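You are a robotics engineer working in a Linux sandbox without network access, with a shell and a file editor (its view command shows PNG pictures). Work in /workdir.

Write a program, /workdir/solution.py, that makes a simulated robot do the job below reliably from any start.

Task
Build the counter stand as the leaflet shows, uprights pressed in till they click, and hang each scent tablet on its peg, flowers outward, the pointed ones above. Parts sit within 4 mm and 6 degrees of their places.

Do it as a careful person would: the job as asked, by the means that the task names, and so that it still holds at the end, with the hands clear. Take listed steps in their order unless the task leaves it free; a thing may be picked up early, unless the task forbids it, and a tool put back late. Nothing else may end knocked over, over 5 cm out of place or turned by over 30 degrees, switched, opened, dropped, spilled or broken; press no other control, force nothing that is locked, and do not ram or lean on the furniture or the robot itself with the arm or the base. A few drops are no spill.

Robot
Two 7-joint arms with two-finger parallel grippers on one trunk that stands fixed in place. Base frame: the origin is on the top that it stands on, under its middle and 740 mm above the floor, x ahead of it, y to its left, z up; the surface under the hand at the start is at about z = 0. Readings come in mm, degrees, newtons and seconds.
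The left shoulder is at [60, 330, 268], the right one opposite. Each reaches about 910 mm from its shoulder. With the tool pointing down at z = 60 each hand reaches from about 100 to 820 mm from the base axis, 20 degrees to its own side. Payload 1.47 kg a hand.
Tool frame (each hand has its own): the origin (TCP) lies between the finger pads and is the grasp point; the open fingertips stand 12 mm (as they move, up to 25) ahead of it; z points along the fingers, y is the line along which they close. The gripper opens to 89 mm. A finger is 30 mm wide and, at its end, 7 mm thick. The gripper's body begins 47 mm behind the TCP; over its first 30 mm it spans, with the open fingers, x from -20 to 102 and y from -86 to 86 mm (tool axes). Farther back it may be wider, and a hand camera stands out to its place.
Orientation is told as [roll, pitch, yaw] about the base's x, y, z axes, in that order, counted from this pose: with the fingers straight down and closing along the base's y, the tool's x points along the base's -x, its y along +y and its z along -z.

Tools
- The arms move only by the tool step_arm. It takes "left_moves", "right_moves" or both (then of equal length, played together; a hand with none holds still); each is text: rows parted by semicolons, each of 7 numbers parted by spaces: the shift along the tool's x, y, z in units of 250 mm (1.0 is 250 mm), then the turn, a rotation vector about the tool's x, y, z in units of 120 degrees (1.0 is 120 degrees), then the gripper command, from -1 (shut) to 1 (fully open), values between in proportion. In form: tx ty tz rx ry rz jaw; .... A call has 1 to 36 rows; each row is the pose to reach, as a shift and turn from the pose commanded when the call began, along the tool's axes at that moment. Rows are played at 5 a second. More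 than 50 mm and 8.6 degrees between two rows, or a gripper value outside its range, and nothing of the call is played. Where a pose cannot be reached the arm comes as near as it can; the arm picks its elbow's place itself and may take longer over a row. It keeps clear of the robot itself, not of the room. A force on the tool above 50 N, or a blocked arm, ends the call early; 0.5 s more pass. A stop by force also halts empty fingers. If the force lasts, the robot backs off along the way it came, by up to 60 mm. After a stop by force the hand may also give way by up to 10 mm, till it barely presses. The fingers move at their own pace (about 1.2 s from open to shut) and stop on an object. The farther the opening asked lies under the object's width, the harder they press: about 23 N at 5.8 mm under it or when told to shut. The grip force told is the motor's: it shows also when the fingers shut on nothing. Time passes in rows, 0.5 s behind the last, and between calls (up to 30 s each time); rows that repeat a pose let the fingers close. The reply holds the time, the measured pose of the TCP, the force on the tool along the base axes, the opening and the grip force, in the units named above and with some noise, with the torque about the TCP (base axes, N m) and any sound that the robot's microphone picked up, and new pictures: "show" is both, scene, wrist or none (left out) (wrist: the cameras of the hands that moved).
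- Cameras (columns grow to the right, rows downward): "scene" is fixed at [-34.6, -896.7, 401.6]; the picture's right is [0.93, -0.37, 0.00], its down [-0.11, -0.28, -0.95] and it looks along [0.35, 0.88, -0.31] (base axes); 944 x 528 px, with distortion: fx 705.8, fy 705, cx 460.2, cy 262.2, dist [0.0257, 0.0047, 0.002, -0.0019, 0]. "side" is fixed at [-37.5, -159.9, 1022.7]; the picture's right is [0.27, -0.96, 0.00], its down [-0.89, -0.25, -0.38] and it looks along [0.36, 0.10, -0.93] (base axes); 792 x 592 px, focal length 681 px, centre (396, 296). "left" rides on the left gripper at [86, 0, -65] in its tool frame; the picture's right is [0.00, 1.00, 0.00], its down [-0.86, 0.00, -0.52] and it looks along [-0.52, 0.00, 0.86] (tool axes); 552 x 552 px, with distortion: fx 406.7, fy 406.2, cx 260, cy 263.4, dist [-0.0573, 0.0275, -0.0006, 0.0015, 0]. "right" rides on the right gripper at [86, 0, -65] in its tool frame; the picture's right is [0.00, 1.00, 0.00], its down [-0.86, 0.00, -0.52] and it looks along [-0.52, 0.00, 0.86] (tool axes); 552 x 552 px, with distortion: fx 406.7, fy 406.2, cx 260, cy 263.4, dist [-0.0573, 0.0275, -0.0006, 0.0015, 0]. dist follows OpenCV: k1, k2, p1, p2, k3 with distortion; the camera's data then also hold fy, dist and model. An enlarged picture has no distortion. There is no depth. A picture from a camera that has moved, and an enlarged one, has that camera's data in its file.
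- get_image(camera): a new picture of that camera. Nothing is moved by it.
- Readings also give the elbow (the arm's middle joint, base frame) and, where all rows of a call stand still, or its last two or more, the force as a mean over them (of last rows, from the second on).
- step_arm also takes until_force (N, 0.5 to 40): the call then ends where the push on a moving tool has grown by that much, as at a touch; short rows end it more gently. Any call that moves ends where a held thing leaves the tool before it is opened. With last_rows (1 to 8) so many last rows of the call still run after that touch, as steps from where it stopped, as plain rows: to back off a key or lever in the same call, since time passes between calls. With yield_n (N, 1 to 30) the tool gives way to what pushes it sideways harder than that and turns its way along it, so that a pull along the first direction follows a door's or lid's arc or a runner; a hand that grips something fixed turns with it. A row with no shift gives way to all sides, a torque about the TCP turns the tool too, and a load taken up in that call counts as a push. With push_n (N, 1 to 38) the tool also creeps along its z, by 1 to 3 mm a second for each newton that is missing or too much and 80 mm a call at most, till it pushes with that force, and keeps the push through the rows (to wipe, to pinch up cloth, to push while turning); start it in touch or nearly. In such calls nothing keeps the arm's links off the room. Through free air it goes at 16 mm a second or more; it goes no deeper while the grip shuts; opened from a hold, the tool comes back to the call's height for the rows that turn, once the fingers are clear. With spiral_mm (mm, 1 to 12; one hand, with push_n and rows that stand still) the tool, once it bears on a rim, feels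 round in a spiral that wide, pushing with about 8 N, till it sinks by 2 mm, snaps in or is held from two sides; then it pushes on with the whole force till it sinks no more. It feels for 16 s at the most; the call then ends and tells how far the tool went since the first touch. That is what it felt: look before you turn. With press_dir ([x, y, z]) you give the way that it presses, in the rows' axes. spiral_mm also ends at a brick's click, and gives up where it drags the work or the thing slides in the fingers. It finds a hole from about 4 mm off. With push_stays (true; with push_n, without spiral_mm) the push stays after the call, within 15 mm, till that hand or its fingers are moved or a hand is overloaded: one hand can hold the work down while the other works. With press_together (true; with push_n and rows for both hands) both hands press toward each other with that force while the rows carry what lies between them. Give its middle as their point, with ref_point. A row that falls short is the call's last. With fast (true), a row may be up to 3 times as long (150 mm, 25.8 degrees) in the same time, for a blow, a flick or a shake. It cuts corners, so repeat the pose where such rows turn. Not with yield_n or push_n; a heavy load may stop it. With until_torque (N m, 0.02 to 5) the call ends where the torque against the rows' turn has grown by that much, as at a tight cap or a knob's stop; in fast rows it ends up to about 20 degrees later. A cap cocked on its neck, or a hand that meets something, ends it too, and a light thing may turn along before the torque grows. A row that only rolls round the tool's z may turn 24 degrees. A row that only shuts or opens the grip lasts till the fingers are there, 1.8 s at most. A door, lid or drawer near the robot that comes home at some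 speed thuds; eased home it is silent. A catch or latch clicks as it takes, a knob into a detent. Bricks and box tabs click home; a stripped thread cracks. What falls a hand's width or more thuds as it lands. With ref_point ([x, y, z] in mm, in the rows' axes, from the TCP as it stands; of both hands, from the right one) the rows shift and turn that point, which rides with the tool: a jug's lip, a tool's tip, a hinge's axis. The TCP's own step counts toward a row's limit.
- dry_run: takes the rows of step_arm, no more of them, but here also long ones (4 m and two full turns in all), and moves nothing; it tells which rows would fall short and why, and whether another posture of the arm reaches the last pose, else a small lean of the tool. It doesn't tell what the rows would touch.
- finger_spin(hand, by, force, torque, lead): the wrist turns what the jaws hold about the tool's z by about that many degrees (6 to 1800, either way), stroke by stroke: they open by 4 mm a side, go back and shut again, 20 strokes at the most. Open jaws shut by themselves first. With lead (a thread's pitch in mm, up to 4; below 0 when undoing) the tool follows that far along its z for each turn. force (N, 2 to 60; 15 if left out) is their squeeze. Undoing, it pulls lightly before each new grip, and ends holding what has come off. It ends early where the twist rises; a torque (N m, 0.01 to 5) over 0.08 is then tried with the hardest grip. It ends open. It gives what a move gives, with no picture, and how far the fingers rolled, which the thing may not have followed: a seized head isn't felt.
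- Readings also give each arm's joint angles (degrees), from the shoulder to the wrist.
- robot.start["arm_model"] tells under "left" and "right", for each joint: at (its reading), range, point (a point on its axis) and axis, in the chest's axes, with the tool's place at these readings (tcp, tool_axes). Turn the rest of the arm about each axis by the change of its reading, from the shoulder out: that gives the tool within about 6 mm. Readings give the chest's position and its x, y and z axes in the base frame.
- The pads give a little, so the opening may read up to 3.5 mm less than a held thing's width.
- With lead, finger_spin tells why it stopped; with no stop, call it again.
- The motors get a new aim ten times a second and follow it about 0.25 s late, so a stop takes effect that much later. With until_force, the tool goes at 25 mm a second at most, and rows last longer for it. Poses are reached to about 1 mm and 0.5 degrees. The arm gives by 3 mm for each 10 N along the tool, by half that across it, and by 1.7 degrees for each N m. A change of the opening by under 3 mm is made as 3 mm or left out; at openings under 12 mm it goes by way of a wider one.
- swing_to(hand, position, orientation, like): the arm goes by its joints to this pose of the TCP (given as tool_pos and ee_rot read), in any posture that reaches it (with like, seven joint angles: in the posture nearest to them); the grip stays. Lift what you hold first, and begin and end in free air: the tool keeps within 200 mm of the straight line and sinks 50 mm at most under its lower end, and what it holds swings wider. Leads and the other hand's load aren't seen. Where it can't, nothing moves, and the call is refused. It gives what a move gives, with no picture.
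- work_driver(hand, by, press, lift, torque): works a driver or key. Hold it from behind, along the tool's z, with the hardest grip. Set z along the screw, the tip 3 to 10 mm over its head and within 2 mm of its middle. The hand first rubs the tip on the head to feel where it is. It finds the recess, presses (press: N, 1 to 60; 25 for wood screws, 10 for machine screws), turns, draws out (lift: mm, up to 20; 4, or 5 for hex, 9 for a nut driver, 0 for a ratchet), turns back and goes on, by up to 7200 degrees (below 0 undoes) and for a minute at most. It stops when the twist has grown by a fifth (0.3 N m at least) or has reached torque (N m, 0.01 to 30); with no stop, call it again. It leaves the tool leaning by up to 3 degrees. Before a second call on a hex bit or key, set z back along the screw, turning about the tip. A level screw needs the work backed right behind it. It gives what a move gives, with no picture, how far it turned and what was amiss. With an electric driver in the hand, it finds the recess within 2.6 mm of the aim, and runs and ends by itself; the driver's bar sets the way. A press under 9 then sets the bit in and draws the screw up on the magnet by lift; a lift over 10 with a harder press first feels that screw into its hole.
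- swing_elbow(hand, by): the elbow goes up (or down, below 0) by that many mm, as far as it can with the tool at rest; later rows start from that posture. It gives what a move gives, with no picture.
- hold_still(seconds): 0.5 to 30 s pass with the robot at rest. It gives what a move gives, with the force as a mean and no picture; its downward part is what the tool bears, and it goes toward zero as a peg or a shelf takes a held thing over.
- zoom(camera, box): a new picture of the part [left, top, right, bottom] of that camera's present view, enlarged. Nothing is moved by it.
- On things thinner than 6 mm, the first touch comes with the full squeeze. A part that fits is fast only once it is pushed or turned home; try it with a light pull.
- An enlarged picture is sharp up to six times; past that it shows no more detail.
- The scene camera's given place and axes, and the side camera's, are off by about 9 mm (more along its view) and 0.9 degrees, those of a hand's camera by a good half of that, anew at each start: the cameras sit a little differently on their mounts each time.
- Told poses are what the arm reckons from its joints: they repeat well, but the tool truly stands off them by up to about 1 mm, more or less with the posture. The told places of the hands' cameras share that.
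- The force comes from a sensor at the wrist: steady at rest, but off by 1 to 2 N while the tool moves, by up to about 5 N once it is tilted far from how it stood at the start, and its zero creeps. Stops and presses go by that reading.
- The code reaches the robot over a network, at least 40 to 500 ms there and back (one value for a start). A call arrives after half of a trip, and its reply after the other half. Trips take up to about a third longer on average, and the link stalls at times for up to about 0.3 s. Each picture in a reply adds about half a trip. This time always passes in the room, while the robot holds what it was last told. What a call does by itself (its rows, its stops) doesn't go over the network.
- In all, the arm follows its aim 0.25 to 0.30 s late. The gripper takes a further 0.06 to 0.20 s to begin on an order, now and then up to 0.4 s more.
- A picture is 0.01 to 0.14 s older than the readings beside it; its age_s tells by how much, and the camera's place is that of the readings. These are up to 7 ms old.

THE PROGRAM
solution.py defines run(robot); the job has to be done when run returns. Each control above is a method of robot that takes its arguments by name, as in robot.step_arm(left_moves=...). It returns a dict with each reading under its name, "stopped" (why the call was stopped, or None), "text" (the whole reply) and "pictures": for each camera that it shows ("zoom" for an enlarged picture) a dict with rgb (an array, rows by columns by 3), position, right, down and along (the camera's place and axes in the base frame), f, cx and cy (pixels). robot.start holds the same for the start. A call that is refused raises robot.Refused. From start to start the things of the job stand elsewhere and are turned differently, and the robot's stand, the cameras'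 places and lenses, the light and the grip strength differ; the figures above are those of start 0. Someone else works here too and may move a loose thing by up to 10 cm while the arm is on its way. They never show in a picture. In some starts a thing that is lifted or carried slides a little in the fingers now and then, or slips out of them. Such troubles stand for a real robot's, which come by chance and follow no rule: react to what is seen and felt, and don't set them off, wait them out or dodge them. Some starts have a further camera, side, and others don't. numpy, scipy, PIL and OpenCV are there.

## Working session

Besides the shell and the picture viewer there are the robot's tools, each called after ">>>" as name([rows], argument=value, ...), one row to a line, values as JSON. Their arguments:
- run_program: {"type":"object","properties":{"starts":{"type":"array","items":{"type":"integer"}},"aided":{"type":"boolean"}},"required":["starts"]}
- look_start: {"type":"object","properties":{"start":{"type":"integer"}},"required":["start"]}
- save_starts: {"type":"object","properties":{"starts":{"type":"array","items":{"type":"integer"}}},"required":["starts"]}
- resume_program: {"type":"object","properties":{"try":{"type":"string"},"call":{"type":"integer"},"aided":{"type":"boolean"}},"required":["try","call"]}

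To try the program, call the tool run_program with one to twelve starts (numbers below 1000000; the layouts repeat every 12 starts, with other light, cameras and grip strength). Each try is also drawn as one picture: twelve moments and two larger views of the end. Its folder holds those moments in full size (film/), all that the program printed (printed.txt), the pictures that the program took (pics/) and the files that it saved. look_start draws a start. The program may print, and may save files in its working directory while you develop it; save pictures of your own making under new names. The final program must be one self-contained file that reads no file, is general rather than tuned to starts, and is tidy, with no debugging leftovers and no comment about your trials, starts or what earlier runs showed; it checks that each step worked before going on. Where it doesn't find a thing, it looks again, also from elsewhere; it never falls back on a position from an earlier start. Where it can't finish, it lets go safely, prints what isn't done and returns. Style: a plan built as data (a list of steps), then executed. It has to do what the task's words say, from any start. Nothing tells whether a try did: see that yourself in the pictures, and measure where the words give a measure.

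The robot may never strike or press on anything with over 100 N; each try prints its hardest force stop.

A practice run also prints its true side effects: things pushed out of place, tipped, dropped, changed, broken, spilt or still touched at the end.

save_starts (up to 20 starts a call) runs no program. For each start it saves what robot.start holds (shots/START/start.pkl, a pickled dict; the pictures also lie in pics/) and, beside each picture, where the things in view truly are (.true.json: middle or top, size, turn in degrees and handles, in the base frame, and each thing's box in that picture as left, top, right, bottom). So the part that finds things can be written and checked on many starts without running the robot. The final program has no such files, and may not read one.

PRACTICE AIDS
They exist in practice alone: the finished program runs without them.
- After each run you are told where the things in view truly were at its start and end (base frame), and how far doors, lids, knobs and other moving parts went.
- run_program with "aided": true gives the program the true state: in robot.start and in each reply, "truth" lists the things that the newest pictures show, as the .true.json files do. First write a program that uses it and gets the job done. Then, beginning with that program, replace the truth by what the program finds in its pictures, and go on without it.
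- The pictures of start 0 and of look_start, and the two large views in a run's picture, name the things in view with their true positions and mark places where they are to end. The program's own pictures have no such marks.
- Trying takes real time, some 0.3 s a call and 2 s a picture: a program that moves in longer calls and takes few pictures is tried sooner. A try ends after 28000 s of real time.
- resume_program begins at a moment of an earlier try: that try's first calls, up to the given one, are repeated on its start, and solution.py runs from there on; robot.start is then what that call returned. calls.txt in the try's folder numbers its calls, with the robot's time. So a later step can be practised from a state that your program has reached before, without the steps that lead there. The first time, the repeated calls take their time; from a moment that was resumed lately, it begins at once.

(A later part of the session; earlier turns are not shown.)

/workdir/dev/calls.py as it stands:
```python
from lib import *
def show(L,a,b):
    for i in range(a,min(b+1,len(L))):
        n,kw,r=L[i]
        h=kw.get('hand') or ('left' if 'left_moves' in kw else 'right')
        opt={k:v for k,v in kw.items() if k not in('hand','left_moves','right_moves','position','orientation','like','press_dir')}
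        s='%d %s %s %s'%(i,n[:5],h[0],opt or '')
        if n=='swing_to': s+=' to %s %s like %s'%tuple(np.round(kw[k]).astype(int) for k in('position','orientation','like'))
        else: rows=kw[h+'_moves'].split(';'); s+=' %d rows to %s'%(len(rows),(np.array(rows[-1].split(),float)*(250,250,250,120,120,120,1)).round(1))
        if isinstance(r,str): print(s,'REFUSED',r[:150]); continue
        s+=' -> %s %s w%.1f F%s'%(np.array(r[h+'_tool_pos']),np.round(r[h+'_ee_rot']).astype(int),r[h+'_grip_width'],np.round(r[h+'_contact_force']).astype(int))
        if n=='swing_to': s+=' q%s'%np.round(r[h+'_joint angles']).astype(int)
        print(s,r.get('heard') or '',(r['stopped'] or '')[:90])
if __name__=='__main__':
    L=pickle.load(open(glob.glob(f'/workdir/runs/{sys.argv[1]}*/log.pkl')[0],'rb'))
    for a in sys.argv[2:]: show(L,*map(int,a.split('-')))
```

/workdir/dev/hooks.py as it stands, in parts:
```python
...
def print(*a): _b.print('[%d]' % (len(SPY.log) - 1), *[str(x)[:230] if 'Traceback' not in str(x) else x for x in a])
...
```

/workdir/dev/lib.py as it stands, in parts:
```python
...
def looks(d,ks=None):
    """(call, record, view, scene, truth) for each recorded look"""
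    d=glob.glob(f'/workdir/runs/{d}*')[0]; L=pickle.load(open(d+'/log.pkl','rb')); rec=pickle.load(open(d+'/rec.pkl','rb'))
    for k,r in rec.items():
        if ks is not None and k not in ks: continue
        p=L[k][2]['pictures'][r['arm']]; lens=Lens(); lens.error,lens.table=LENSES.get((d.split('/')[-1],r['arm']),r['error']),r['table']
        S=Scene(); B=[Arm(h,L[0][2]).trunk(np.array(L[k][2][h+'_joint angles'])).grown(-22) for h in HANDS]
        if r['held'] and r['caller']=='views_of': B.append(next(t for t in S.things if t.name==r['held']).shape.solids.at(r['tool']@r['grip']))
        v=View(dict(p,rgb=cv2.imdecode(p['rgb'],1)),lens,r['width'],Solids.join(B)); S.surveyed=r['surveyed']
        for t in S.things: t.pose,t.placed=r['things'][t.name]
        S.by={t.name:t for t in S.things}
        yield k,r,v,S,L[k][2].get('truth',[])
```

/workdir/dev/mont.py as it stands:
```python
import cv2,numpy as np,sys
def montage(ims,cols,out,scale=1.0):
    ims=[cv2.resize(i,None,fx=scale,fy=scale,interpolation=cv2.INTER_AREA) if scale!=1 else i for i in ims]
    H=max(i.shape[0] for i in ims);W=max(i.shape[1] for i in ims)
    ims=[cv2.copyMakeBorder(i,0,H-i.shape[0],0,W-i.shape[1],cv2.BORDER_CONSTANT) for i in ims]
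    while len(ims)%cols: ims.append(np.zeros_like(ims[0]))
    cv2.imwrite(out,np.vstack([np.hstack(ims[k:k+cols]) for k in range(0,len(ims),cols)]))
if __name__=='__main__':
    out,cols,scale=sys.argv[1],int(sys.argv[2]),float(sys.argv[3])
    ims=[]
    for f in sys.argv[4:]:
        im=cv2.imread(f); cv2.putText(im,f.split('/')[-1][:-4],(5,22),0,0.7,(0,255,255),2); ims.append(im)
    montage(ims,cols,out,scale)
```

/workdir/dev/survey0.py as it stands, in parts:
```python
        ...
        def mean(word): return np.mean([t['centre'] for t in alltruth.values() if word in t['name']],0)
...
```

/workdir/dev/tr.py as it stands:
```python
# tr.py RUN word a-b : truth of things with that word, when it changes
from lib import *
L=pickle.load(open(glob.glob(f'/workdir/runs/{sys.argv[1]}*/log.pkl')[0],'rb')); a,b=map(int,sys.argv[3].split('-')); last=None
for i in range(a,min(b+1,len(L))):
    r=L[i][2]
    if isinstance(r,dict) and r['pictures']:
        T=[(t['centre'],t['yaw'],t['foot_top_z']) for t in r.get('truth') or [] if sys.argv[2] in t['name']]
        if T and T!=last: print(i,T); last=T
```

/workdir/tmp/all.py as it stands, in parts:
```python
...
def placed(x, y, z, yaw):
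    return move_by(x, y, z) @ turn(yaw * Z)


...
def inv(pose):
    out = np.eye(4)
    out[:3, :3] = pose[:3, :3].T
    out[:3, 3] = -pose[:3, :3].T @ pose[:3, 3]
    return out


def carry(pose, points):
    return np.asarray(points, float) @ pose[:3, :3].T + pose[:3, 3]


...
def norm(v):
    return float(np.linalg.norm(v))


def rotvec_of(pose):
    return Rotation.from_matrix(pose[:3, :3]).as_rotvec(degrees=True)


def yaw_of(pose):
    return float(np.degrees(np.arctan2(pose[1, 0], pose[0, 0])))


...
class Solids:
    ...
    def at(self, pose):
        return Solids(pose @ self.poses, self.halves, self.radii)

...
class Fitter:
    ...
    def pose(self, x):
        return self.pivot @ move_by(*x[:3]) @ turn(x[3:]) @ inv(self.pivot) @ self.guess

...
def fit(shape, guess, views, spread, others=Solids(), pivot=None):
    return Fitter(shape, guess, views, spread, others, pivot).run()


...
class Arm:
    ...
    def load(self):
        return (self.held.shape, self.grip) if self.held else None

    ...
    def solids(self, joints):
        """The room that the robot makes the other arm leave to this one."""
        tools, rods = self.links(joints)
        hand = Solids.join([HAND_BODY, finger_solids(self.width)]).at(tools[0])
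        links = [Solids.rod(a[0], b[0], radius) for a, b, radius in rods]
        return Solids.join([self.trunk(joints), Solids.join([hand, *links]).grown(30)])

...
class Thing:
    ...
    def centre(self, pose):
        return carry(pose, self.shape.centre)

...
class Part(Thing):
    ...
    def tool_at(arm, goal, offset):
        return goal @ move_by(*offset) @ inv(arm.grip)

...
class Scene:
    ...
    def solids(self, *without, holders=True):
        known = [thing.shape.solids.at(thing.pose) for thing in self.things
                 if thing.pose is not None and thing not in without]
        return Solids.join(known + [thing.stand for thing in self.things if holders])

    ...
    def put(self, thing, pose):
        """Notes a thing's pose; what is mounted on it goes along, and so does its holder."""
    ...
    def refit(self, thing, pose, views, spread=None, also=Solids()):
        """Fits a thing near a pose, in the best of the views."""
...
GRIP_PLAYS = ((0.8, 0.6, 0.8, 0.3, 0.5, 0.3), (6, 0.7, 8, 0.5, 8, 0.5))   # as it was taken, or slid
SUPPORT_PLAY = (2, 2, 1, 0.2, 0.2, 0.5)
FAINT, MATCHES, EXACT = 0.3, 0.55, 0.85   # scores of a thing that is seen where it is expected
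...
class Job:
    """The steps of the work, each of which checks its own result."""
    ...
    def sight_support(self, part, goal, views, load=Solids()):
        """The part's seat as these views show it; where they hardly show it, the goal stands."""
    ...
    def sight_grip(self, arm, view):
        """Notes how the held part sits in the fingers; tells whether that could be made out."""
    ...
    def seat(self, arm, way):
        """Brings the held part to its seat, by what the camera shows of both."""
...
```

```bash
cd /workdir; export OMP_NUM_THREADS=1; python dev/t40.py 025_start152:321 025_start152:324 025_start152:331 025_start152:342 025_start152:345 025_start152:352; python dev/tr.py 025_start152 slotted 320-332 | head -5
```

```text
321 grip score 0.92 tint 0.96 share 0.78 [-0.81 -0.08 -0.4 ] [ 0.12 -0.02 -0.06]
321 grip score 0.97 tint 0.96 share 0.79 [-1.18 -0.14  0.03] [ 0.16  0.74 -0.11]
321 base score 1.00 tint 0.99 share 0.36 [ 0.78 -0.23 -0.18] [-0.01 -0.01  0.03]
321 slotted rail score 0.88 tint 0.95 share 0.59 [ 0.34 -0.37 -0.06] [ 0.02 -0.02  0.06]
324 grip score 0.95 tint 0.95 share 0.78 [-0.28 -0.03  0.13] [ 0.05  0.05 -0.05]
324 grip score 0.97 tint 0.95 share 0.79 [-0.47 -0.05  0.38] [ 0.05  0.48 -0.11]
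324 slotted rail score 0.97 tint 0.86 share 0.13 [ 0.66 -0.05 -0.24] [-0.01 -0.02  0.04]
324 base score 0.83 tint 0.92 share 0.30 [-3.83  0.61 -0.27] [ 0.01 -0.02 -0.18]
331 pink pointed tablet score 0.88 tint 0.98 share 0.95 [375.69  41.63 144.93] yaw -94.08 tilt 0.13 -> [374.13  40.53 144.51] yaw -94.73 tilt 1.03 [2.08 1.29]
    truth pointed scent tablet [376.0, 41.0, 173.0] -95.0 [142.0, 205.0]
331 base score 0.95 tint 0.92 share 0.30 [3.58 0.27 0.33] [-0.01 -0.01  0.16]
331 slotted rail score 0.80 tint 0.93 share 0.83 [ 3.91 -0.35  0.5 ] [-0.01 -0.03  0.21]
342 grip score 0.92 tint 0.95 share 0.78 [-1.16  0.01 -0.83] [ 0.15 -0.1  -0.07]
342 grip score 0.97 tint 0.95 share 0.79 [-1.42 -0.24 -0.53] [ 0.42  0.38 -0.15]
342 base score 1.00 tint 0.99 share 0.36 [ 0.8  -0.81 -0.24] [-0.02 -0.01  0.04]
342 slotted rail score 0.89 tint 0.93 share 0.57 [ 0.34 -1.1  -0.13] [ 0.05 -0.02  0.11]
345 grip score 0.97 tint 0.94 share 0.78 [-0.14 -0.16  0.07] [ 0.18  0.07 -0.06]
345 grip score 0.97 tint 0.94 share 0.79 [-0.24 -0.29  0.21] [ 0.34  0.34 -0.09]
345 base score 0.80 tint 0.91 share 0.29 [-3.69 -0.24 -0.14] [ 0.   -0.01 -0.18]
345 slotted rail score 1.00 tint 0.88 share 0.13 [ 0.63 -0.05 -0.4 ] [-0.01 -0.02  0.05]
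352 pink pointed tablet score 0.89 tint 0.98 share 0.95 [375.1   40.62 144.7 ] yaw -94.78 tilt 0.14 -> [373.05  41.05 144.2 ] yaw -95.00 tilt 1.05 [2.63 0.96]
    truth pointed scent tablet [375.0, 41.0, 173.0] -95.0 [142.0, 205.0]
352 slotted rail score 0.80 tint 0.93 share 0.82 [ 3.68 -0.4   0.4 ] [ 0.   -0.03  0.2 ]
352 base score 0.95 tint 0.93 share 0.30 [3.38 0.23 0.32] [-0.01 -0.01  0.21]
321 [([388.0, 71.0, 197.0], -94.0, [186.0, 208.0])]
```

View /workdir/tmp/a.png

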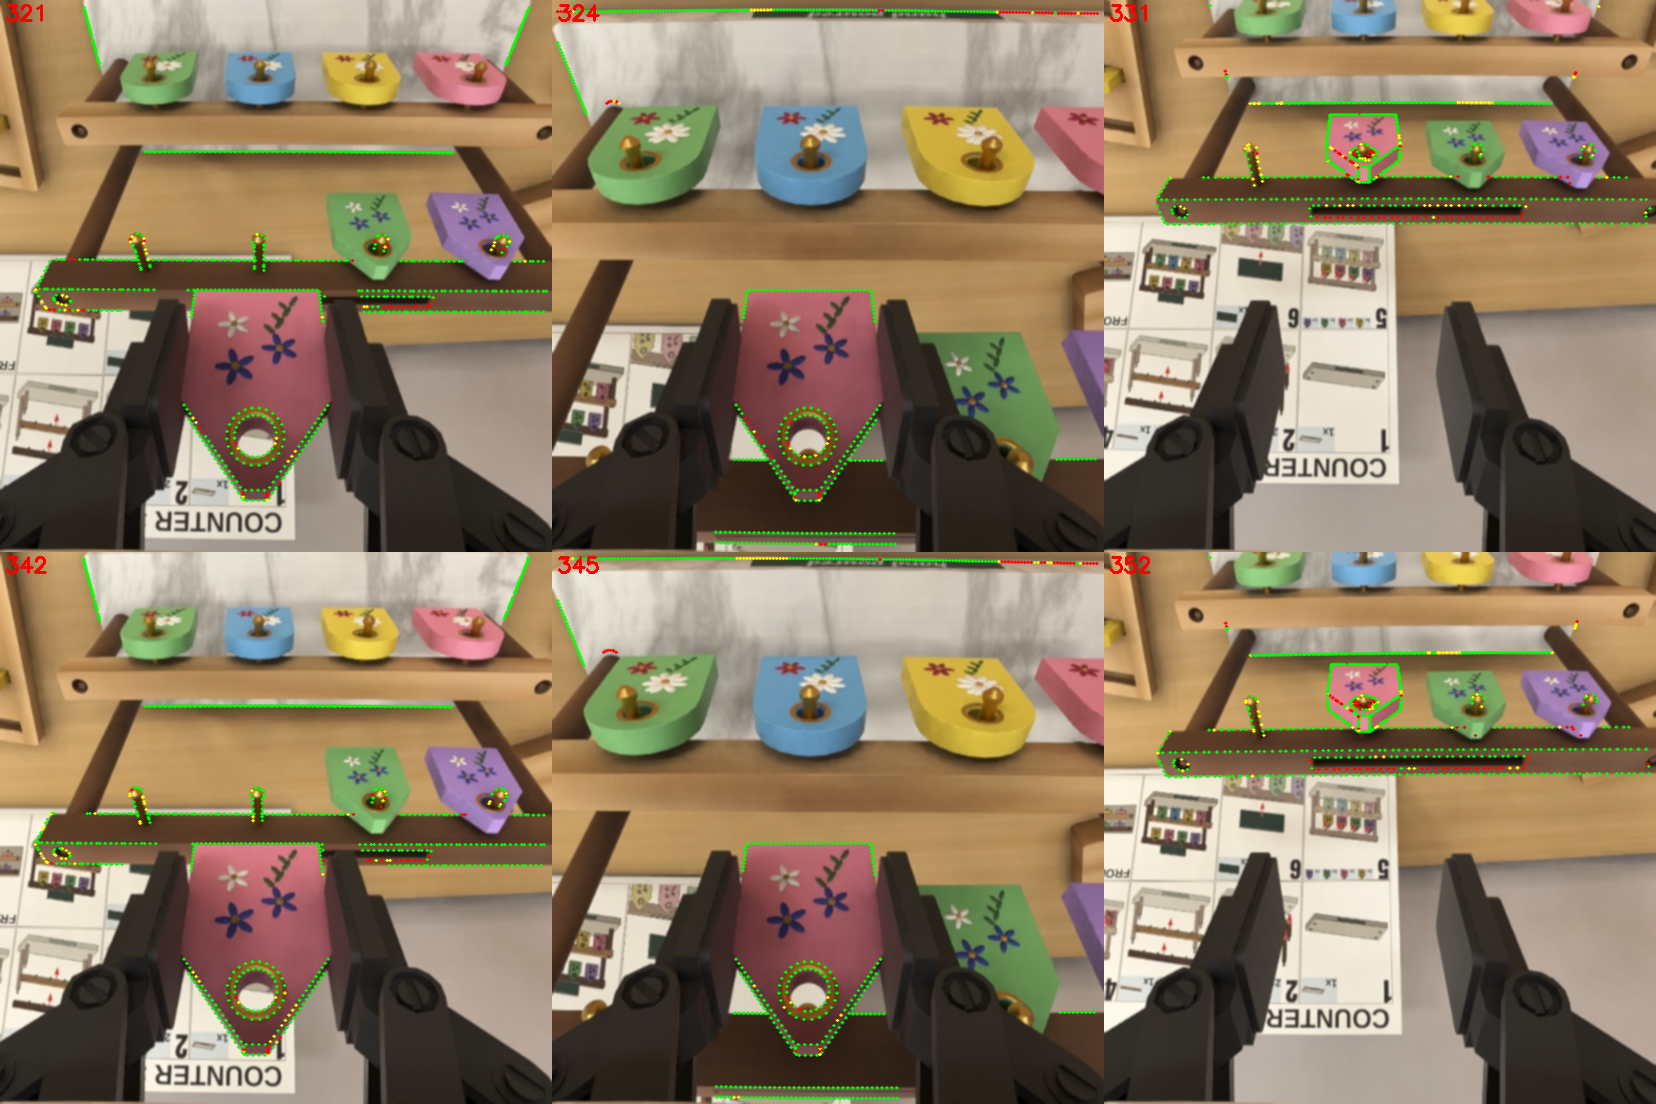

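```bash
cd /workdir; export OMP_NUM_THREADS=1; cat dev/t60.py
```

```text
# the job's sightings on recorded looks
from lib import *
class R: pass
for d in sys.argv[1:]:
  start=pickle.load(open(glob.glob(f'/workdir/runs/{d}*')[0]+'/log.pkl','rb'))[0][2]; n=0
  for k,r,v,S,truth in looks(d):
    if r['caller']!='seat': continue
    rb=R(); rb.start=start; job=Job(rb); job.scene=S; arm=job.rig.arms[r['arm']=='right']; p=S.by[r['part']]; n+=1
    if S.base.pose is None: continue
    try:
        if r['held']:
            arm.held,arm.grip,arm.tool,arm.width,arm.pinch=p,r['grip'],r['tool'],r['width'],r['width']
            if not job.sight_grip(arm,v): print(d,k,p.name,'grip unseen')
            elif norm(rotvec_of(inv(arm.grip)@r['grip']))>5: print(d,k,p.name,'grip turned',rotvec_of(arm.grip@inv(r['grip'])).round())
            g0=p.goal; g=job.sight_support(p,g0,[v],p.shape.solids.at(arm.tool@arm.grip)); e=(inv(g0)@g)[:3,3]
            if norm(e)>3: print(d,k,p.name,'goal moved',e.round(1))
        else:
            p.secure=True; job.check_seated(p,[v])
    except Setback as e: print(d,k,p.name,'SETBACK',e)
  print(d,n,'looks',flush=True)
```

```bash
cd /workdir; export OMP_NUM_THREADS=1; cat > dev/t85.py <<'E'
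# raw support fits at the seat looks, against the truth
from lib import *
rows=[]
for d in sys.argv[2:]:
  base0=None; prev=None
  L=pickle.load(open(glob.glob(f'/workdir/runs/{d}*')[0]+'/log.pkl','rb'))
  tb=[t for t in L[0][2]['truth'] if 'base' in t['name']]
  for k,r,v,S,truth in looks(d):
    if base0 is None and r['surveyed']: base0=S.base.pose
    tb=[t for t in truth if 'base' in t['name']] or tb
    if r['caller']!='seat' or not r['held'] or S.base.pose is None: prev=None; continue
    p=S.by[r['held']]
    if p.support is S.base: continue
    true=placed(*tb[0]['centre'][:2],0,yaw_of(base0))@p.support.seat@p.seat
    S.put(S.base,base0); load=p.shape.solids.at(r['tool']@r['grip'])
    def F(t,pose): return S.refit(t,pose,[v],SUPPORT_PLAY,load)
    ok=lambda f: f.share>0.05 and f.score>MATCHES
    second=prev is not None
    g=prev or [p.goal]*3
    b=F(S.base,base0); gb=b.pose@inv(base0)@p.goal
    out=[]; info=[]
    for n in range(3):
        goal=g[n]
        if ok(b) and (n==0 or n==2 and not second): goal=gb
        f=F(p.support,goal@inv(p.seat)); info.append((f.score,f.share))
        out.append(f.pose@p.seat if ok(f) else gb if ok(b) and not second else goal)
    prev=out
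    rows.append([int(d[-3:]),k,second,0 if 'arched' in p.name else 1 if 'pointed' in p.name else 2,b.score,b.share,*info[1],*(inv(true)@gb)[:3,3],*np.concatenate([(inv(true)@o)[:3,3] for o in out])])
pickle.dump(np.array(rows,float),open(sys.argv[1],'wb'))
E
A=$(ls runs | grep -E "^02[0345]_"); (python dev/t85.py tmp/r1.pkl $(echo "$A" | head -16) & python dev/t85.py tmp/r2.pkl $(echo "$A" | tail -16); wait); cat > dev/t86.py <<'E'
import pickle,numpy as np
np.set_printoptions(suppress=True,precision=2,linewidth=200)
R=np.vstack([pickle.load(open(f'tmp/r{k}.pkl','rb')) for k in (1,2)])
for kind in (0,1,2):
  for sec in (0,1):
    s=R[(R[:,3]==kind)&(R[:,2]==sec)]
    print('kind',kind,'second',sec,len(s),'base score/share',s[:,4:6].mean(0),'rail',s[:,6:8].mean(0),'rail score<.55',(s[:,6]<.55).sum())
    for n,name in enumerate(('base only','current','rail first','base in 1st')):
        e=s[:,8+3*n:11+3*n]; print('   %-12s'%name,'mean',e.mean(0),'std',e.std(0),'max',np.abs(e).max(0),'n>2.2',(np.abs(e)>2.2).sum(0))
E
python dev/t86.py
```

```text
kind 0 second 0 123 base score/share [0.98 0.39] rail [0.83 0.55] rail score<.55 1
   base only    mean [-0.2   0.08  0.26] std [0.79 0.77 0.25] max [2.84 2.26 0.97] n>2.2 [2 1 0]
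   current      mean [0.03 0.29 0.45] std [0.86 0.9  0.37] max [2.93 2.91 1.67] n>2.2 [2 5 0]
   rail first   mean [0.05 0.31 0.44] std [0.85 0.81 0.38] max [2.7  2.71 1.77] n>2.2 [2 2 0]
   base in 1st  mean [0.03 0.29 0.45] std [0.86 0.9  0.37] max [2.93 2.91 1.67] n>2.2 [2 5 0]
kind 0 second 1 122 base score/share [0.99 0.28] rail [0.61 0.04] rail score<.55 34
   base only    mean [-0.17 -0.01  0.3 ] std [0.74 0.78 0.26] max [2.45 2.   1.11] n>2.2 [1 0 0]
   current      mean [-0.15  0.06  0.31] std [0.75 0.79 0.27] max [2.45 2.23 1.11] n>2.2 [1 1 0]
   rail first   mean [0.09 0.37 0.45] std [0.83 0.85 0.41] max [2.7  2.71 1.77] n>2.2 [2 3 0]
   base in 1st  mean [0.08 0.36 0.46] std [0.84 0.95 0.39] max [2.93 2.91 1.67] n>2.2 [2 4 0]
kind 1 second 0 125 base score/share [0.93 0.35] rail [0.89 0.63] rail score<.55 0
   base only    mean [-0.01  0.02  0.23] std [0.8  0.75 0.27] max [2.32 2.03 0.95] n>2.2 [2 0 0]
   current      mean [0.08 0.03 0.34] std [0.93 1.01 0.42] max [2.28 3.32 1.56] n>2.2 [2 5 0]
   rail first   mean [0.07 0.01 0.35] std [0.91 0.96 0.42] max [2.27 2.71 1.52] n>2.2 [2 5 0]
   base in 1st  mean [0.08 0.03 0.34] std [0.93 1.01 0.42] max [2.28 3.32 1.56] n>2.2 [2 5 0]
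kind 1 second 1 129 base score/share [0.94 0.24] rail [0.89 0.22] rail score<.55 0
   base only    mean [ 0.11 -0.    0.21] std [0.83 0.97 0.28] max [2.32 5.04 0.94] n>2.2 [2 1 0]
   current      mean [ 0.02 -0.02  0.49] std [0.92 0.9  0.43] max [2.58 2.93 1.78] n>2.2 [4 1 0]
   rail first   mean [0.09 0.11 0.53] std [1.02 0.94 0.42] max [2.58 2.71 1.8 ] n>2.2 [7 4 0]
   base in 1st  mean [0.11 0.13 0.52] std [1.04 0.98 0.43] max [2.58 3.32 1.8 ] n>2.2 [8 4 0]
kind 2 second 0 32 base score/share [0.99 0.33] rail [0.88 0.41] rail score<.55 0
   base only    mean [0.02 0.29 0.21] std [0.83 0.7  0.29] max [2.23 2.39 0.91] n>2.2 [1 1 0]
   current      mean [-0.07 -0.44  0.38] std [0.93 0.82 0.27] max [2.28 1.95 0.98] n>2.2 [1 0 0]
   rail first   mean [-0.06 -0.45  0.38] std [0.9  0.82 0.27] max [2.2  1.93 0.99] n>2.2 [0 0 0]
   base in 1st  mean [-0.07 -0.44  0.38] std [0.93 0.82 0.27] max [2.28 1.95 0.98] n>2.2 [1 0 0]
kind 2 second 1 41 base score/share [0.99 0.14] rail [0.84 0.27] rail score<.55 0
   base only    mean [-0.2   0.28  0.21] std [0.99 0.68 0.31] max [2.35 2.09 0.89] n>2.2 [1 0 0]
   current      mean [-0.23 -0.39  0.34] std [0.99 0.84 0.33] max [2.9  2.05 1.05] n>2.2 [1 0 0]
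   rail first   mean [-0.19 -0.37  0.54] std [1.04 0.86 0.32] max [2.9  2.04 1.27] n>2.2 [1 0 0]
   base in 1st  mean [-0.17 -0.37  0.55] std [1.06 0.86 0.33] max [2.9  2.04 1.26] n>2.2 [1 0 0]
```

```bash
cd /workdir; export OMP_NUM_THREADS=1; cat > dev/t85.py <<'E'
# raw support fits at the seat looks, against the truth
from lib import *
rows=[]
for d in sys.argv[2:]:
  base0=None; prev=None
  L=pickle.load(open(glob.glob(f'/workdir/runs/{d}*')[0]+'/log.pkl','rb'))
  tb=[t for t in L[0][2]['truth'] if 'base' in t['name']]
  for k,r,v,S,truth in looks(d):
    if base0 is None and r['surveyed']: base0=S.base.pose
    tb=[t for t in truth if 'base' in t['name']] or tb
    if r['caller']!='seat' or not r['held'] or S.base.pose is None: prev=None; continue
    p=S.by[r['held']]
    if p.support is S.base: continue
    true=placed(*tb[0]['centre'][:2],0,yaw_of(base0))@p.support.seat@p.seat
    S.put(S.base,base0); load=p.shape.solids.at(r['tool']@r['grip'])
    def F(t,pose,play=SUPPORT_PLAY): return S.refit(t,pose,[v],play,load)
    ok=lambda f: f.share>0.05 and f.score>MATCHES
    second=prev is not None
    g=prev or [p.goal]*4
    b=F(S.base,base0); gb=b.pose@inv(base0)@p.goal
    out=[]; info=[]
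    for n in range(4):
        goal=g[n]
        if ok(b) and (n==0 or n>=2 and not second): goal=gb
        f=F(p.support,goal@inv(p.seat),SUPPORT_PLAY if n<3 else (1,1,.5,.1,.1,.3)); info.append((f.score,f.share))
        out.append(f.pose@p.seat if ok(f) else gb if ok(b) and not second else goal)
    prev=out
    G=[fit(p.shape,v.tool@r['grip'],[v],sp,S.solids(holders=False),v.tool) for sp in GRIP_PLAYS]
    c=[t['centre'] for t in truth if p.name.split()[-1] in t['name']]
    if not c: continue
    c=min(c,key=lambda c:norm(c-p.centre(G[0].pose)))
    rows.append([int(d[-3:]),k,second,0 if 'arched' in p.name else 1 if 'pointed' in p.name else 2,b.score,b.share,*info[1],*(inv(true)@gb)[:3,3],*np.concatenate([(inv(true)@o)[:3,3] for o in out]),
        *np.concatenate([(c-p.centre(f.pose))@true[:3,:3] for f in G]),G[0].score,G[1].score])
pickle.dump(np.array(rows,float),open(sys.argv[1],'wb'))
E
A=$(ls runs | grep -E "^02[0345]_"); (python dev/t85.py tmp/r1.pkl $(echo "$A" | head -16) & python dev/t85.py tmp/r2.pkl $(echo "$A" | tail -16); wait); cat > dev/t86.py <<'E'
import pickle,numpy as np
np.set_printoptions(suppress=True,precision=2,linewidth=200)
R=np.vstack([pickle.load(open(f'tmp/r{k}.pkl','rb')) for k in (1,2)])
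for kind in (0,1,2):
  for sec in (1,):
    s=R[(R[:,3]==kind)&(R[:,2]==sec)]
    print('kind',kind,'second',sec,len(s))
    for gi in (0,1):
      grip=np.where((s[:,30]>s[:,29]+.1)[:,None]|(gi==1),s[:,26:29],s[:,23:26])
      for n,name in enumerate(('base only','current','rail first','base in 1st','tight')):
        e=s[:,8+3*n:11+3*n]+grip; print('  ',gi,'%-12s'%name,'mean',e.mean(0),'std',e.std(0),'max',np.abs(e).max(0),'n>2.2',(np.abs(e)>2.2).sum(0))
E
python dev/t86.py
```

```text
kind 0 second 1 122
   0 base only    mean [-0.03 -0.26 -0.19] std [0.51 0.53 0.44] max [1.35 1.78 1.48] n>2.2 [0 0 0]
   0 current      mean [-0.   -0.19 -0.17] std [0.56 0.55 0.42] max [1.77 1.78 1.48] n>2.2 [0 0 0]
   0 rail first   mean [ 0.23  0.12 -0.04] std [0.65 0.57 0.46] max [1.81 1.78 1.16] n>2.2 [0 0 0]
   0 base in 1st  mean [ 0.22  0.1  -0.03] std [0.63 0.59 0.45] max [1.8  1.88 1.17] n>2.2 [0 0 0]
   0 tight        mean [ 0.2   0.14 -0.11] std [0.63 0.57 0.43] max [1.8  1.51 1.29] n>2.2 [0 0 0]
   1 base only    mean [-0.03 -0.25 -0.19] std [0.51 0.52 0.44] max [1.34 1.53 1.5 ] n>2.2 [0 0 0]
   1 current      mean [-0.   -0.18 -0.18] std [0.56 0.55 0.42] max [1.75 1.53 1.5 ] n>2.2 [0 0 0]
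   1 rail first   mean [ 0.23  0.13 -0.04] std [0.65 0.58 0.46] max [1.81 1.67 1.21] n>2.2 [0 0 0]
   1 base in 1st  mean [ 0.22  0.11 -0.03] std [0.63 0.61 0.45] max [1.78 2.03 1.31] n>2.2 [0 0 0]
   1 tight        mean [ 0.2   0.15 -0.11] std [0.63 0.59 0.43] max [1.78 1.65 1.31] n>2.2 [0 0 0]
kind 1 second 1 129
   0 base only    mean [0.13 0.27 0.06] std [0.69 0.87 0.55] max [3.07 4.71 1.75] n>2.2 [2 2 0]
   0 current      mean [0.04 0.26 0.34] std [0.72 0.66 0.61] max [1.84 2.6  1.74] n>2.2 [0 1 0]
   0 rail first   mean [0.11 0.39 0.38] std [0.76 0.6  0.54] max [1.84 1.96 1.76] n>2.2 [0 0 0]
   0 base in 1st  mean [0.13 0.4  0.37] std [0.77 0.59 0.55] max [1.84 1.76 1.76] n>2.2 [0 0 0]
   0 tight        mean [0.09 0.31 0.3 ] std [0.75 0.62 0.52] max [1.84 1.81 1.71] n>2.2 [0 0 0]
   1 base only    mean [0.13 0.72 0.5 ] std [0.69 1.23 0.75] max [3.08 4.82 2.32] n>2.2 [ 2 14  1]
   1 current      mean [0.04 0.71 0.78] std [0.72 0.98 0.89] max [1.86 4.63 2.93] n>2.2 [ 0 10  4]
   1 rail first   mean [0.11 0.84 0.82] std [0.76 0.87 0.8 ] max [1.85 4.62 3.  ] n>2.2 [0 9 4]
   1 base in 1st  mean [0.12 0.86 0.81] std [0.77 0.86 0.82] max [1.85 4.62 3.  ] n>2.2 [0 9 4]
   1 tight        mean [0.09 0.76 0.74] std [0.75 0.89 0.77] max [1.85 4.59 2.91] n>2.2 [0 8 2]
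kind 2 second 1 41
   0 base only    mean [-0.05  0.16 -0.27] std [1.8  0.49 2.4 ] max [4.04 1.18 9.92] n>2.2 [9 0 8]
   0 current      mean [-0.09 -0.5  -0.13] std [1.89 0.43 2.42] max [4.18 1.56 9.75] n>2.2 [10  0  7]
   0 rail first   mean [-0.05 -0.49  0.06] std [1.94 0.44 2.4 ] max [4.18 1.54 9.46] n>2.2 [10  0  7]
   0 base in 1st  mean [-0.03 -0.49  0.07] std [1.93 0.43 2.39] max [4.18 1.54 9.44] n>2.2 [11  0  7]
   0 tight        mean [-0.08 -0.51 -0.2 ] std [1.85 0.43 2.41] max [3.67 1.54 9.69] n>2.2 [9 0 8]
   1 base only    mean [-0.54  0.19  0.46] std [2.64 0.48 2.82] max [7.66 1.18 9.05] n>2.2 [14  0 17]
   1 current      mean [-0.57 -0.48  0.59] std [2.59 0.4  2.83] max [8.43 1.42 8.91] n>2.2 [ 9  0 16]
   1 rail first   mean [-0.54 -0.46  0.79] std [2.51 0.4  2.81] max [8.32 1.43 8.95] n>2.2 [10  0 17]
   1 base in 1st  mean [-0.51 -0.46  0.8 ] std [2.5  0.4  2.81] max [8.32 1.43 8.91] n>2.2 [10  0 17]
   1 tight        mean [-0.56 -0.48  0.52] std [2.53 0.4  2.83] max [8.38 1.43 8.89] n>2.2 [10  0 17]
```

```bash
cd /workdir; export OMP_NUM_THREADS=1; cat > dev/t85.py <<'E'
# raw support fits at the seat looks, against the truth
from lib import *
rows=[]; TIGHT=(.7,.7,.5,.1,.1,.2)
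for d in sys.argv[2:]:
  base0=None; prev=None
  L=pickle.load(open(glob.glob(f'/workdir/runs/{d}*')[0]+'/log.pkl','rb'))
  tb=[t for t in L[0][2]['truth'] if 'base' in t['name']]
  for k,r,v,S,truth in looks(d):
    if base0 is None and r['surveyed']: base0=S.base.pose
    tb=[t for t in truth if 'base' in t['name']] or tb
    if r['caller']!='seat' or not r['held'] or S.base.pose is None: prev=None; continue
    p=S.by[r['held']]; second=prev is not None and prevk>k-4; prevk=k
    actual=S.base.pose
    S.put(S.base,placed(*tb[0]['centre'][:2],0,yaw_of(base0))); true=p.goal
    S.put(S.base,actual); load=p.shape.solids.at(r['tool']@r['grip'])
    def F(t,pose,play=SUPPORT_PLAY): return S.refit(t,pose,[v],play,load)
    ok=lambda f: f.share>0.05 and f.score>MATCHES
    g=prev if second else [p.goal]*4
    out=[]; 
    for n in range(4):
        goal=g[n]; play=TIGHT if second and n else SUPPORT_PLAY
        if n<3 or not second or p.support is S.base:
            b=F(S.base,goal@inv(p.goal)@actual if n>1 else actual,play)
            if ok(b): goal=b.pose@inv(actual)@p.goal
        if p.support is not S.base:
            f=F(p.support,goal@inv(p.seat),play)
            if ok(f): goal=f.pose@p.seat
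        out.append(goal)
    prev=out
    G=[fit(p.shape,v.tool@r['grip'],[v],sp,S.solids(holders=False),v.tool) for sp in GRIP_PLAYS]
    c=[t['centre'] for t in truth if p.name.split()[-1] in t['name']]
    if not c: continue
    cen=lambda pose: carry(pose,(0,-13,11)) if 'rail' in p.name else p.centre(pose)
    c=min(c,key=lambda c:norm(c-cen(G[0].pose)))
    kind=[w in p.name for w in ('arched','pointed','sign','upright','rail')].index(True)
    rows.append([int(d[-3:]),k,second,kind,0,0,0,0,0,0,0,*np.concatenate([(inv(true)@o)[:3,3] for o in out]),
        *np.concatenate([(c-cen(f.pose))@true[:3,:3] for f in G]),G[0].score,G[1].score])
pickle.dump(np.array(rows,float),open(sys.argv[1],'wb'))
E
A=$(ls runs | grep -E "^02[0345]_"); (python dev/t85.py tmp/r1.pkl $(echo "$A" | head -16) & python dev/t85.py tmp/r2.pkl $(echo "$A" | tail -16); wait); cat > dev/t86.py <<'E'
import pickle,numpy as np
np.set_printoptions(suppress=True,precision=2,linewidth=200)
R=np.vstack([pickle.load(open(f'tmp/r{k}.pkl','rb')) for k in (1,2)])
for kind in range(5):
    s=R[(R[:,3]==kind)&(R[:,2]==1)]
    print('kind',kind,len(s),'loose chosen',(s[:,30]>s[:,29]+.1).sum())
    grip=np.where((s[:,30]>s[:,29]+.1)[:,None],s[:,26:29],s[:,23:26])
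    for n,name in enumerate(('current','tight','chain tight','rail only 2nd')):
        e=s[:,11+3*n:14+3*n]+grip; print('  ','%-14s'%name,'mean',e.mean(0),'std',e.std(0),'max',np.abs(e).max(0),'n>2',(np.abs(e)>2).sum(0))
E
python dev/t86.py; for c in 024_start148:295-302 025_start159:326-333 024_start146:440-447; do python dev/calls.py ${c%:*} ${c#*:} | cut -c1-150; done
```

```text
Still running in the background as job /tmp/bash_jobs.1000/17ddaeeaf0ec (pid 11174).
```

```bash
cat /tmp/bash_jobs.1000/17ddaeeaf0ec/stdout /tmp/bash_jobs.1000/17ddaeeaf0ec/stderr
```

```text
kind 0 121 loose chosen 3
   current        mean [-0.01 -0.18 -0.2 ] std [0.53 0.57 0.41] max [1.77 1.78 1.13] n>2 [0 0 0]
   tight          mean [ 0.15 -0.17 -0.24] std [0.82 0.64 0.5 ] max [2.84 1.98 1.37] n>2 [3 0 0]
   chain tight    mean [ 0.1  -0.21 -0.15] std [0.5  0.53 0.42] max [1.76 1.66 1.27] n>2 [0 0 0]
   rail only 2nd  mean [ 0.21  0.09 -0.04] std [0.64 0.57 0.43] max [1.82 1.88 1.01] n>2 [0 0 0]
kind 1 127 loose chosen 3
   current        mean [0.04 0.17 0.36] std [0.73 0.88 0.61] max [1.84 4.69 1.74] n>2 [0 2 0]
   tight          mean [0.05 0.15 0.26] std [0.71 0.68 0.58] max [2.08 1.76 2.03] n>2 [1 0 1]
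   chain tight    mean [0.1  0.17 0.32] std [0.72 0.62 0.55] max [1.83 1.83 1.7 ] n>2 [0 0 0]
   rail only 2nd  mean [0.11 0.31 0.32] std [0.77 0.62 0.53] max [1.84 1.84 1.7 ] n>2 [0 0 0]
kind 2 35 loose chosen 4
   current        mean [-0.09 -0.5  -0.05] std [1.98 0.44 2.59] max [4.18 1.55 9.75] n>2 [11  0  7]
   tight          mean [-0.17 -0.5  -0.14] std [1.83 0.43 2.55] max [3.85 1.44 9.78] n>2 [9 0 7]
   chain tight    mean [-0.05 -0.5  -0.01] std [1.91 0.44 2.54] max [3.69 1.5  9.66] n>2 [11  0  9]
   rail only 2nd  mean [-0.06 -0.51  0.02] std [1.91 0.44 2.54] max [3.7  1.5  9.64] n>2 [11  0  9]
kind 3 131 loose chosen 2
   current        mean [ 0.01  0.04 -0.06] std [0.57 0.61 0.71] max [2.96 1.82 2.72] n>2 [1 0 1]
   tight          mean [0.12 0.05 0.01] std [0.79 0.61 0.73] max [2.82 1.79 2.43] n>2 [6 0 1]
   chain tight    mean [0.02 0.05 0.03] std [0.56 0.61 0.68] max [2.9  1.82 2.61] n>2 [1 0 1]
   rail only 2nd  mean [0.02 0.05 0.03] std [0.56 0.61 0.68] max [2.9  1.82 2.61] n>2 [1 0 1]
kind 4 66 loose chosen 4
   current        mean [ 0.38  0.14 -0.37] std [1.26 0.45 0.47] max [3.1  1.37 1.34] n>2 [7 0 0]
   tight          mean [ 0.38  0.13 -0.35] std [1.29 0.57 0.49] max [3.11 1.57 1.53] n>2 [9 0 0]
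   chain tight    mean [ 0.33  0.16 -0.34] std [1.16 0.45 0.48] max [2.82 1.33 1.48] n>2 [5 0 0]
   rail only 2nd  mean [ 0.33  0.16 -0.34] std [1.16 0.45 0.48] max [2.82 1.33 1.48] n>2 [5 0 0]
295 swing l  to [377  64 297] [  0   7 170] like [ 42 -18   0 125  -4  67  33] -> [376.3  63.6 296.9] [  0   7 169] w42.0 F[0 0 0] q[ 40 -17   1 125  
296 step_ l {'show': 'wrist'} 1 rows to [ 0.  0.  0.  0.  0.  0. -1.] -> [376.4  63.7 296.9] [  0   7 169] w42.0 F[0 0 0]  
297 step_ l  5 rows to [ -8.7  -1.2 110.1   0.   -2.2  -0.4  -1. ] -> [381.1  65.4 186.9] [  0   5 170] w42.0 F[-1  0  0]  
298 step_ l {'until_force': 8.0} 4 rows to [15.   0.   1.2  0.   0.   0.  -1. ] -> [396.3  62.4 186.9] [  0   5 170] w42.0 F[0 0 0]  
299 step_ l {'show': 'wrist'} 1 rows to [ 0.  0.  0.  0.  0.  0. -1.] -> [396.   62.4 186.9] [  0   5 170] w42.0 F[0 0 0]  
300 step_ l {'until_force': 8.0} 1 rows to [ 0.   0.1 -0.3 -0.  -0.2  0.3 -1. ] -> [396.1  62.4 186.9] [  0   5 170] w42.0 F[0 0 0]  
301 step_ l {'until_force': 3.5} 14 rows to [26.9  0.   2.2  0.   0.   0.  -1. ] -> [421.9  57.1 186.8] [  0   5 170] w42.0 F[-3  1  0]  
302 step_ l {'until_force': 2} 3 rows to [-0.2 -0.   2.3  0.   0.   0.  -1. ] -> [421.9  57.2 186.4] [  0   5 170] w42.0 F[-2  0  0]  stopped in row 3
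326 step_ l {'show': 'wrist'} 1 rows to [ 0.  0.  0.  0.  0.  0. -1.] -> [382.2 -43.9 296.6] [  0  15 174] w42.1 F[0 0 0]  
327 step_ l  5 rows to [-26.2  -0.2 107.6   0.1  -0.2   0.2  -1. ] -> [384.9 -44.  186.2] [  0  15 174] w42.1 F[1 0 0]  
328 step_ l {'until_force': 8.0} 4 rows to [14.5  0.   3.8  0.   0.   0.  -1. ] -> [399.4 -45.4 185.8] [  0  15 174] w42.1 F[0 0 0]  
329 step_ l {'show': 'wrist'} 1 rows to [ 0.  0.  0.  0.  0.  0. -1.] -> [399.2 -45.3 185.7] [  0  15 174] w42.1 F[0 0 0]  
330 step_ l {'until_force': 8.0} 1 rows to [ 1.5  0.2 -1.4  0.1 -1.3 -0.4 -1. ] -> [400.6 -45.9 188. ] [  0  14 175] w42.1 F[0 0 0]  
331 step_ l {'until_force': 8.0} 1 rows to [ 0.1 -0.  -0.5  0.   0.   0.  -1. ] -> [400.4 -45.8 188. ] [  0  14 175] w42.1 F[0 0 0]  
332 step_ l {'until_force': 3.5} 14 rows to [26.3  0.   6.2  0.   0.   0.  -1. ] -> [427.8 -48.9 188.4] [  0  14 175] w42.1 F[0 0 0]  
333 step_ l {'until_force': 2} 4 rows to [-0.6  0.   2.7  0.   0.   0.  -1. ] -> [427.4 -48.9 185.2] [  0  14 174] w42.1 F[0 0 0]  
440 swing r  to [ 340 -120  297] [   0    7 -176] like [ 40 -30   0 135  -4  70  37] -> [ 339.7 -119.7  297.7] [   0    7 -176] w42.2 F[0 0 0] q[ 38 -
441 step_ r {'show': 'wrist'} 1 rows to [ 0.  0.  0.  0.  0.  0. -1.] -> [ 339.8 -120.1  297.3] [   0    7 -176] w42.2 F[0 0 0]  
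442 step_ r  5 rows to [-11.6  -1.4 110.1   0.3   0.    0.   -1. ] -> [ 341.2 -119.4  186.3] [   0    7 -176] w42.2 F[0 1 0]  
443 step_ r {'until_force': 8.0} 3 rows to [14.9 -0.   1.8  0.   0.   0.  -1. ] -> [ 356.5 -118.   186.4] [   0    7 -176] w42.2 F[1 0 0]  
444 step_ r {'show': 'wrist'} 1 rows to [ 0.  0.  0.  0.  0.  0. -1.] -> [ 356.3 -118.   186.5] [   0    7 -176] w42.2 F[0 1 0]  
445 step_ r {'until_force': 8.0} 1 rows to [ 0.5 -0.  -0.2 -0.1  0.2 -0.1 -1. ] -> [ 357.1 -118.4  186.8] [   0    7 -176] w42.2 F[0 1 0]  
446 step_ r {'until_force': 3.5} 14 rows to [26.8  0.   3.3  0.   0.   0.  -1. ] -> [ 384.5 -116.4  187. ] [   0    7 -176] w42.2 F[0 1 0]  
447 step_ r {'until_force': 2} 3 rows to [-0.3  0.   2.3  0.   0.   0.  -1. ] -> [ 384.2 -116.5  184.3] [   0    7 -176] w42.2 F[0 0 0]  
```

```bash
cd /workdir; export OMP_NUM_THREADS=1; python - <<'E'
import pickle,numpy as np
np.set_printoptions(suppress=True,precision=1,linewidth=220)
R=np.vstack([pickle.load(open(f'tmp/r{k}.pkl','rb')) for k in (1,2)])
T=pickle.load(open('tmp/t75.pkl','rb'))
for s,k in ((159,329),(148,299),(146,444),(152,324),(142,358),(157,364)):
    for r in R[(R[:,0]==s)&(abs(R[:,1]-k)<4)]: print(r[:4],'cur',r[11:14],'chain',r[17:20],'grips',r[23:26],r[26:29],r[29:]*100)
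    print('    t75',T[(T[:,1]==s)&(abs(T[:,2]-k-4)<5)][:,2:])
E
```

```text
[159. 326.   0.   1.] cur [-0.8  0.6  0. ] chain [-0.8  0.6  0. ] grips [ 1.1 -0.6  0.1] [ 1.1 -0.4  0.5] [89.  90.6]
[159. 329.   1.   1.] cur [-0.8  0.7  0.3] chain [-0.8  0.6  0.2] grips [ 0.3 -0.7  0.2] [ 0.3 -0.1  1.3] [69.6 88.6]
    t75 [[333.    1.    2.    1.   -0.7   2.4   2.   -0.4   3.3   0.5  13.5   0. ]]
[148. 296.   0.   1.] cur [-0.2  0.8 -0. ] chain [-0.2  0.8 -0. ] grips [ 0.9 -1.7 -0.1] [ 0.9 -0.5  0.5] [71.3 91.8]
[148. 299.   1.   1.] cur [-1.2  0.9  0.6] chain [-0.9  0.7  0.4] grips [0.6 0.1 0.6] [0.5 2.3 1.9] [83.9 89. ]
    t75 [[302.    1.    0.    1.   -0.7   1.7   3.   -1.2   3.7   0.5   4.7   1. ]]
[146. 441.   0.   1.] cur [1.4 0.9 0.8] chain [1.4 0.9 0.8] grips [ 0.5 -0.2 -0.4] [0.6 0.2 0. ] [90.  89.6]
[146. 444.   1.   1.] cur [1.3 0.9 0.8] chain [1.3 1.  1. ] grips [-0.3 -0.8  0.2] [-0.2  0.1  0.9] [81.8 85.7]
    t75 [[447.    1.    3.    0.    1.2   1.8   1.3   1.7   2.9  -0.5   7.3   0. ]]
[152. 321.   0.   1.] cur [ 1.3 -1.1  0.2] chain [ 1.3 -1.1  0.2] grips [-0.5  1.   0.1] [-0.5  0.1  0.5] [92.4 96.8]
[152. 324.   1.   1.] cur [ 0.8 -5.2  0.8] chain [ 1.  -1.1  0.2] grips [-0.7  0.9  0.1] [-0.7  0.4  0.3] [95.2 96.6]
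    t75 [[328.    1.    2.    1.   -0.4  -5.2   2.1   0.9  -4.6  -0.5  14.9   0. ]]
[142. 356.   0.   1.] cur [ 0.7 -0.6  0.7] chain [ 0.7 -0.6  0.7] grips [-0.8  0.9 -1.7] [-0.7 -0.4 -0.7] [77.8 98.3]
[142. 359.   1.   1.] cur [ 0.9 -1.2  0.7] chain [ 0.7 -1.4  0.7] grips [-0.2  0.3 -0.1] [-0.2  0.3 -0.1] [97. 97.]
    t75 [[362.    1.    1.    0.    1.1  -2.2   0.6   0.7  -3.    0.5   7.9   0. ]]
[157. 361.   0.   1.] cur [ 1.6 -2.1  0.2] chain [ 1.6 -2.1  0.2] grips [-0.5  2.5  0.7] [-0.4  2.8  1.1] [85.4 91.7]
[157. 364.   1.   1.] cur [ 0.  -1.4 -0.1] chain [ 1.2 -1.4  0.2] grips [-0.4  2.3  1.3] [-0.4  2.7  1.7] [80.3 86.6]
    t75 [[368.    1.    3.    1.   -0.2   0.1   0.9   0.2  -3.4  -0.5  14.8   0. ]]
```

```bash
cd /workdir; export OMP_NUM_THREADS=1; cat > dev/t87.py <<'E'
from lib import *
class R: pass
d='025_start159'; L=pickle.load(open(f'runs/{d}/log.pkl','rb'))
goal=None
for k,r,v,S,truth in looks(d,[326,329,336]):
    rb=R(); rb.start=L[0][2]; job=Job(rb); job.scene=S; arm=job.rig.arms[r['arm']=='right']; p=S.by[r['part']]
    tb=[t for t in truth if 'base' in t['name']][0]; B=placed(*tb['centre'][:2],0,yaw_of(S.base.pose)); print(tb['centre'],tb['yaw'],S.base.pose[:3,3],yaw_of(S.base.pose))
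    c=min((t for t in truth if 'pointed' in t['name']),key=lambda t:norm(t['centre']-p.centre(p.goal))); print(k,'truth in base',carry(inv(B),c['centre']),c,'tool',carry(inv(B),r['tool'][:3,3]))
    if r['held']:
        arm.held,arm.grip,arm.tool,arm.width,arm.pinch=p,r['grip'],r['tool'],r['width'],r['width']
        print(' prior est',carry(inv(B),p.centre(arm.tool@arm.grip)))
        job.sight_grip(arm,v); print(' est',carry(inv(B),p.centre(arm.tool@arm.grip)),rotvec_of(inv(B)@arm.tool@arm.grip))
        goal=job.sight_support(p,p.goal if goal is None else goal,[v],p.shape.solids.at(arm.tool@arm.grip)); print(' goal',carry(inv(B),p.centre(goal)),'tool end',carry(inv(B),p.tool_at(arm,goal,(0,0,.7))[:3,3]))
print(carry(inv(B),L[333][2]['left_tool_pos']))
E
python dev/t87.py
```

```text
[414.0, -17.0, 12.0] -96.0 [413.24 -16.05  -0.03] -95.87965965923875
326 truth in base [-31.82  25.88 174.  ] {'name': 'pointed scent tablet', 'centre': [443.0, 12.0, 174.0], 'size': [42.0, 10.0, 62.0], 'yaw': -96.0, 'tilt': 0, 'foot_top_z': [142.0, 205.0]} tool [ 30.02 -28.88 296.6 ]
 prior est [ 30.01 -18.77 286.51]
 est [ 29.98 -19.84 287.25] [ 0.23 -0.1   0.13]
 goal [ 29.97  24.65 173.52] tool end [ 30.    15.66 183.61]
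[414.0, -17.0, 12.0] -96.0 [413.24 -16.05  -0.03] -95.87965965923875
329 truth in base [ 29.36  -2.   176.  ] {'name': 'pointed scent tablet', 'centre': [409.0, -46.0, 176.0], 'size': [42.0, 10.0, 62.0], 'yaw': -96.0, 'tilt': 0, 'foot_top_z': [145.0, 207.0]} tool [ 29.67 -11.82 185.7 ]
 prior est [ 29.68  -2.82 176.32]
 est [ 29.76  -3.26 175.18] [ 1.44  0.02 -0.49]
 goal [ 29.97  24.62 173.8 ] tool end [ 29.93  16.3  185.21]
[414.0, -17.0, 12.0] -96.0 [413.24 -16.05  -0.03] -95.87965965923875
336 truth in base [ 30.37  27.25 174.  ] {'name': 'pointed scent tablet', 'centre': [438.0, -50.0, 174.0], 'size': [42.0, 10.0, 62.0], 'yaw': -95.0, 'tilt': 1, 'foot_top_z': [142.0, 205.0]} tool [ 30.32   7.24 345.6 ]
[ 30.36  16.6  185.2 ]
```

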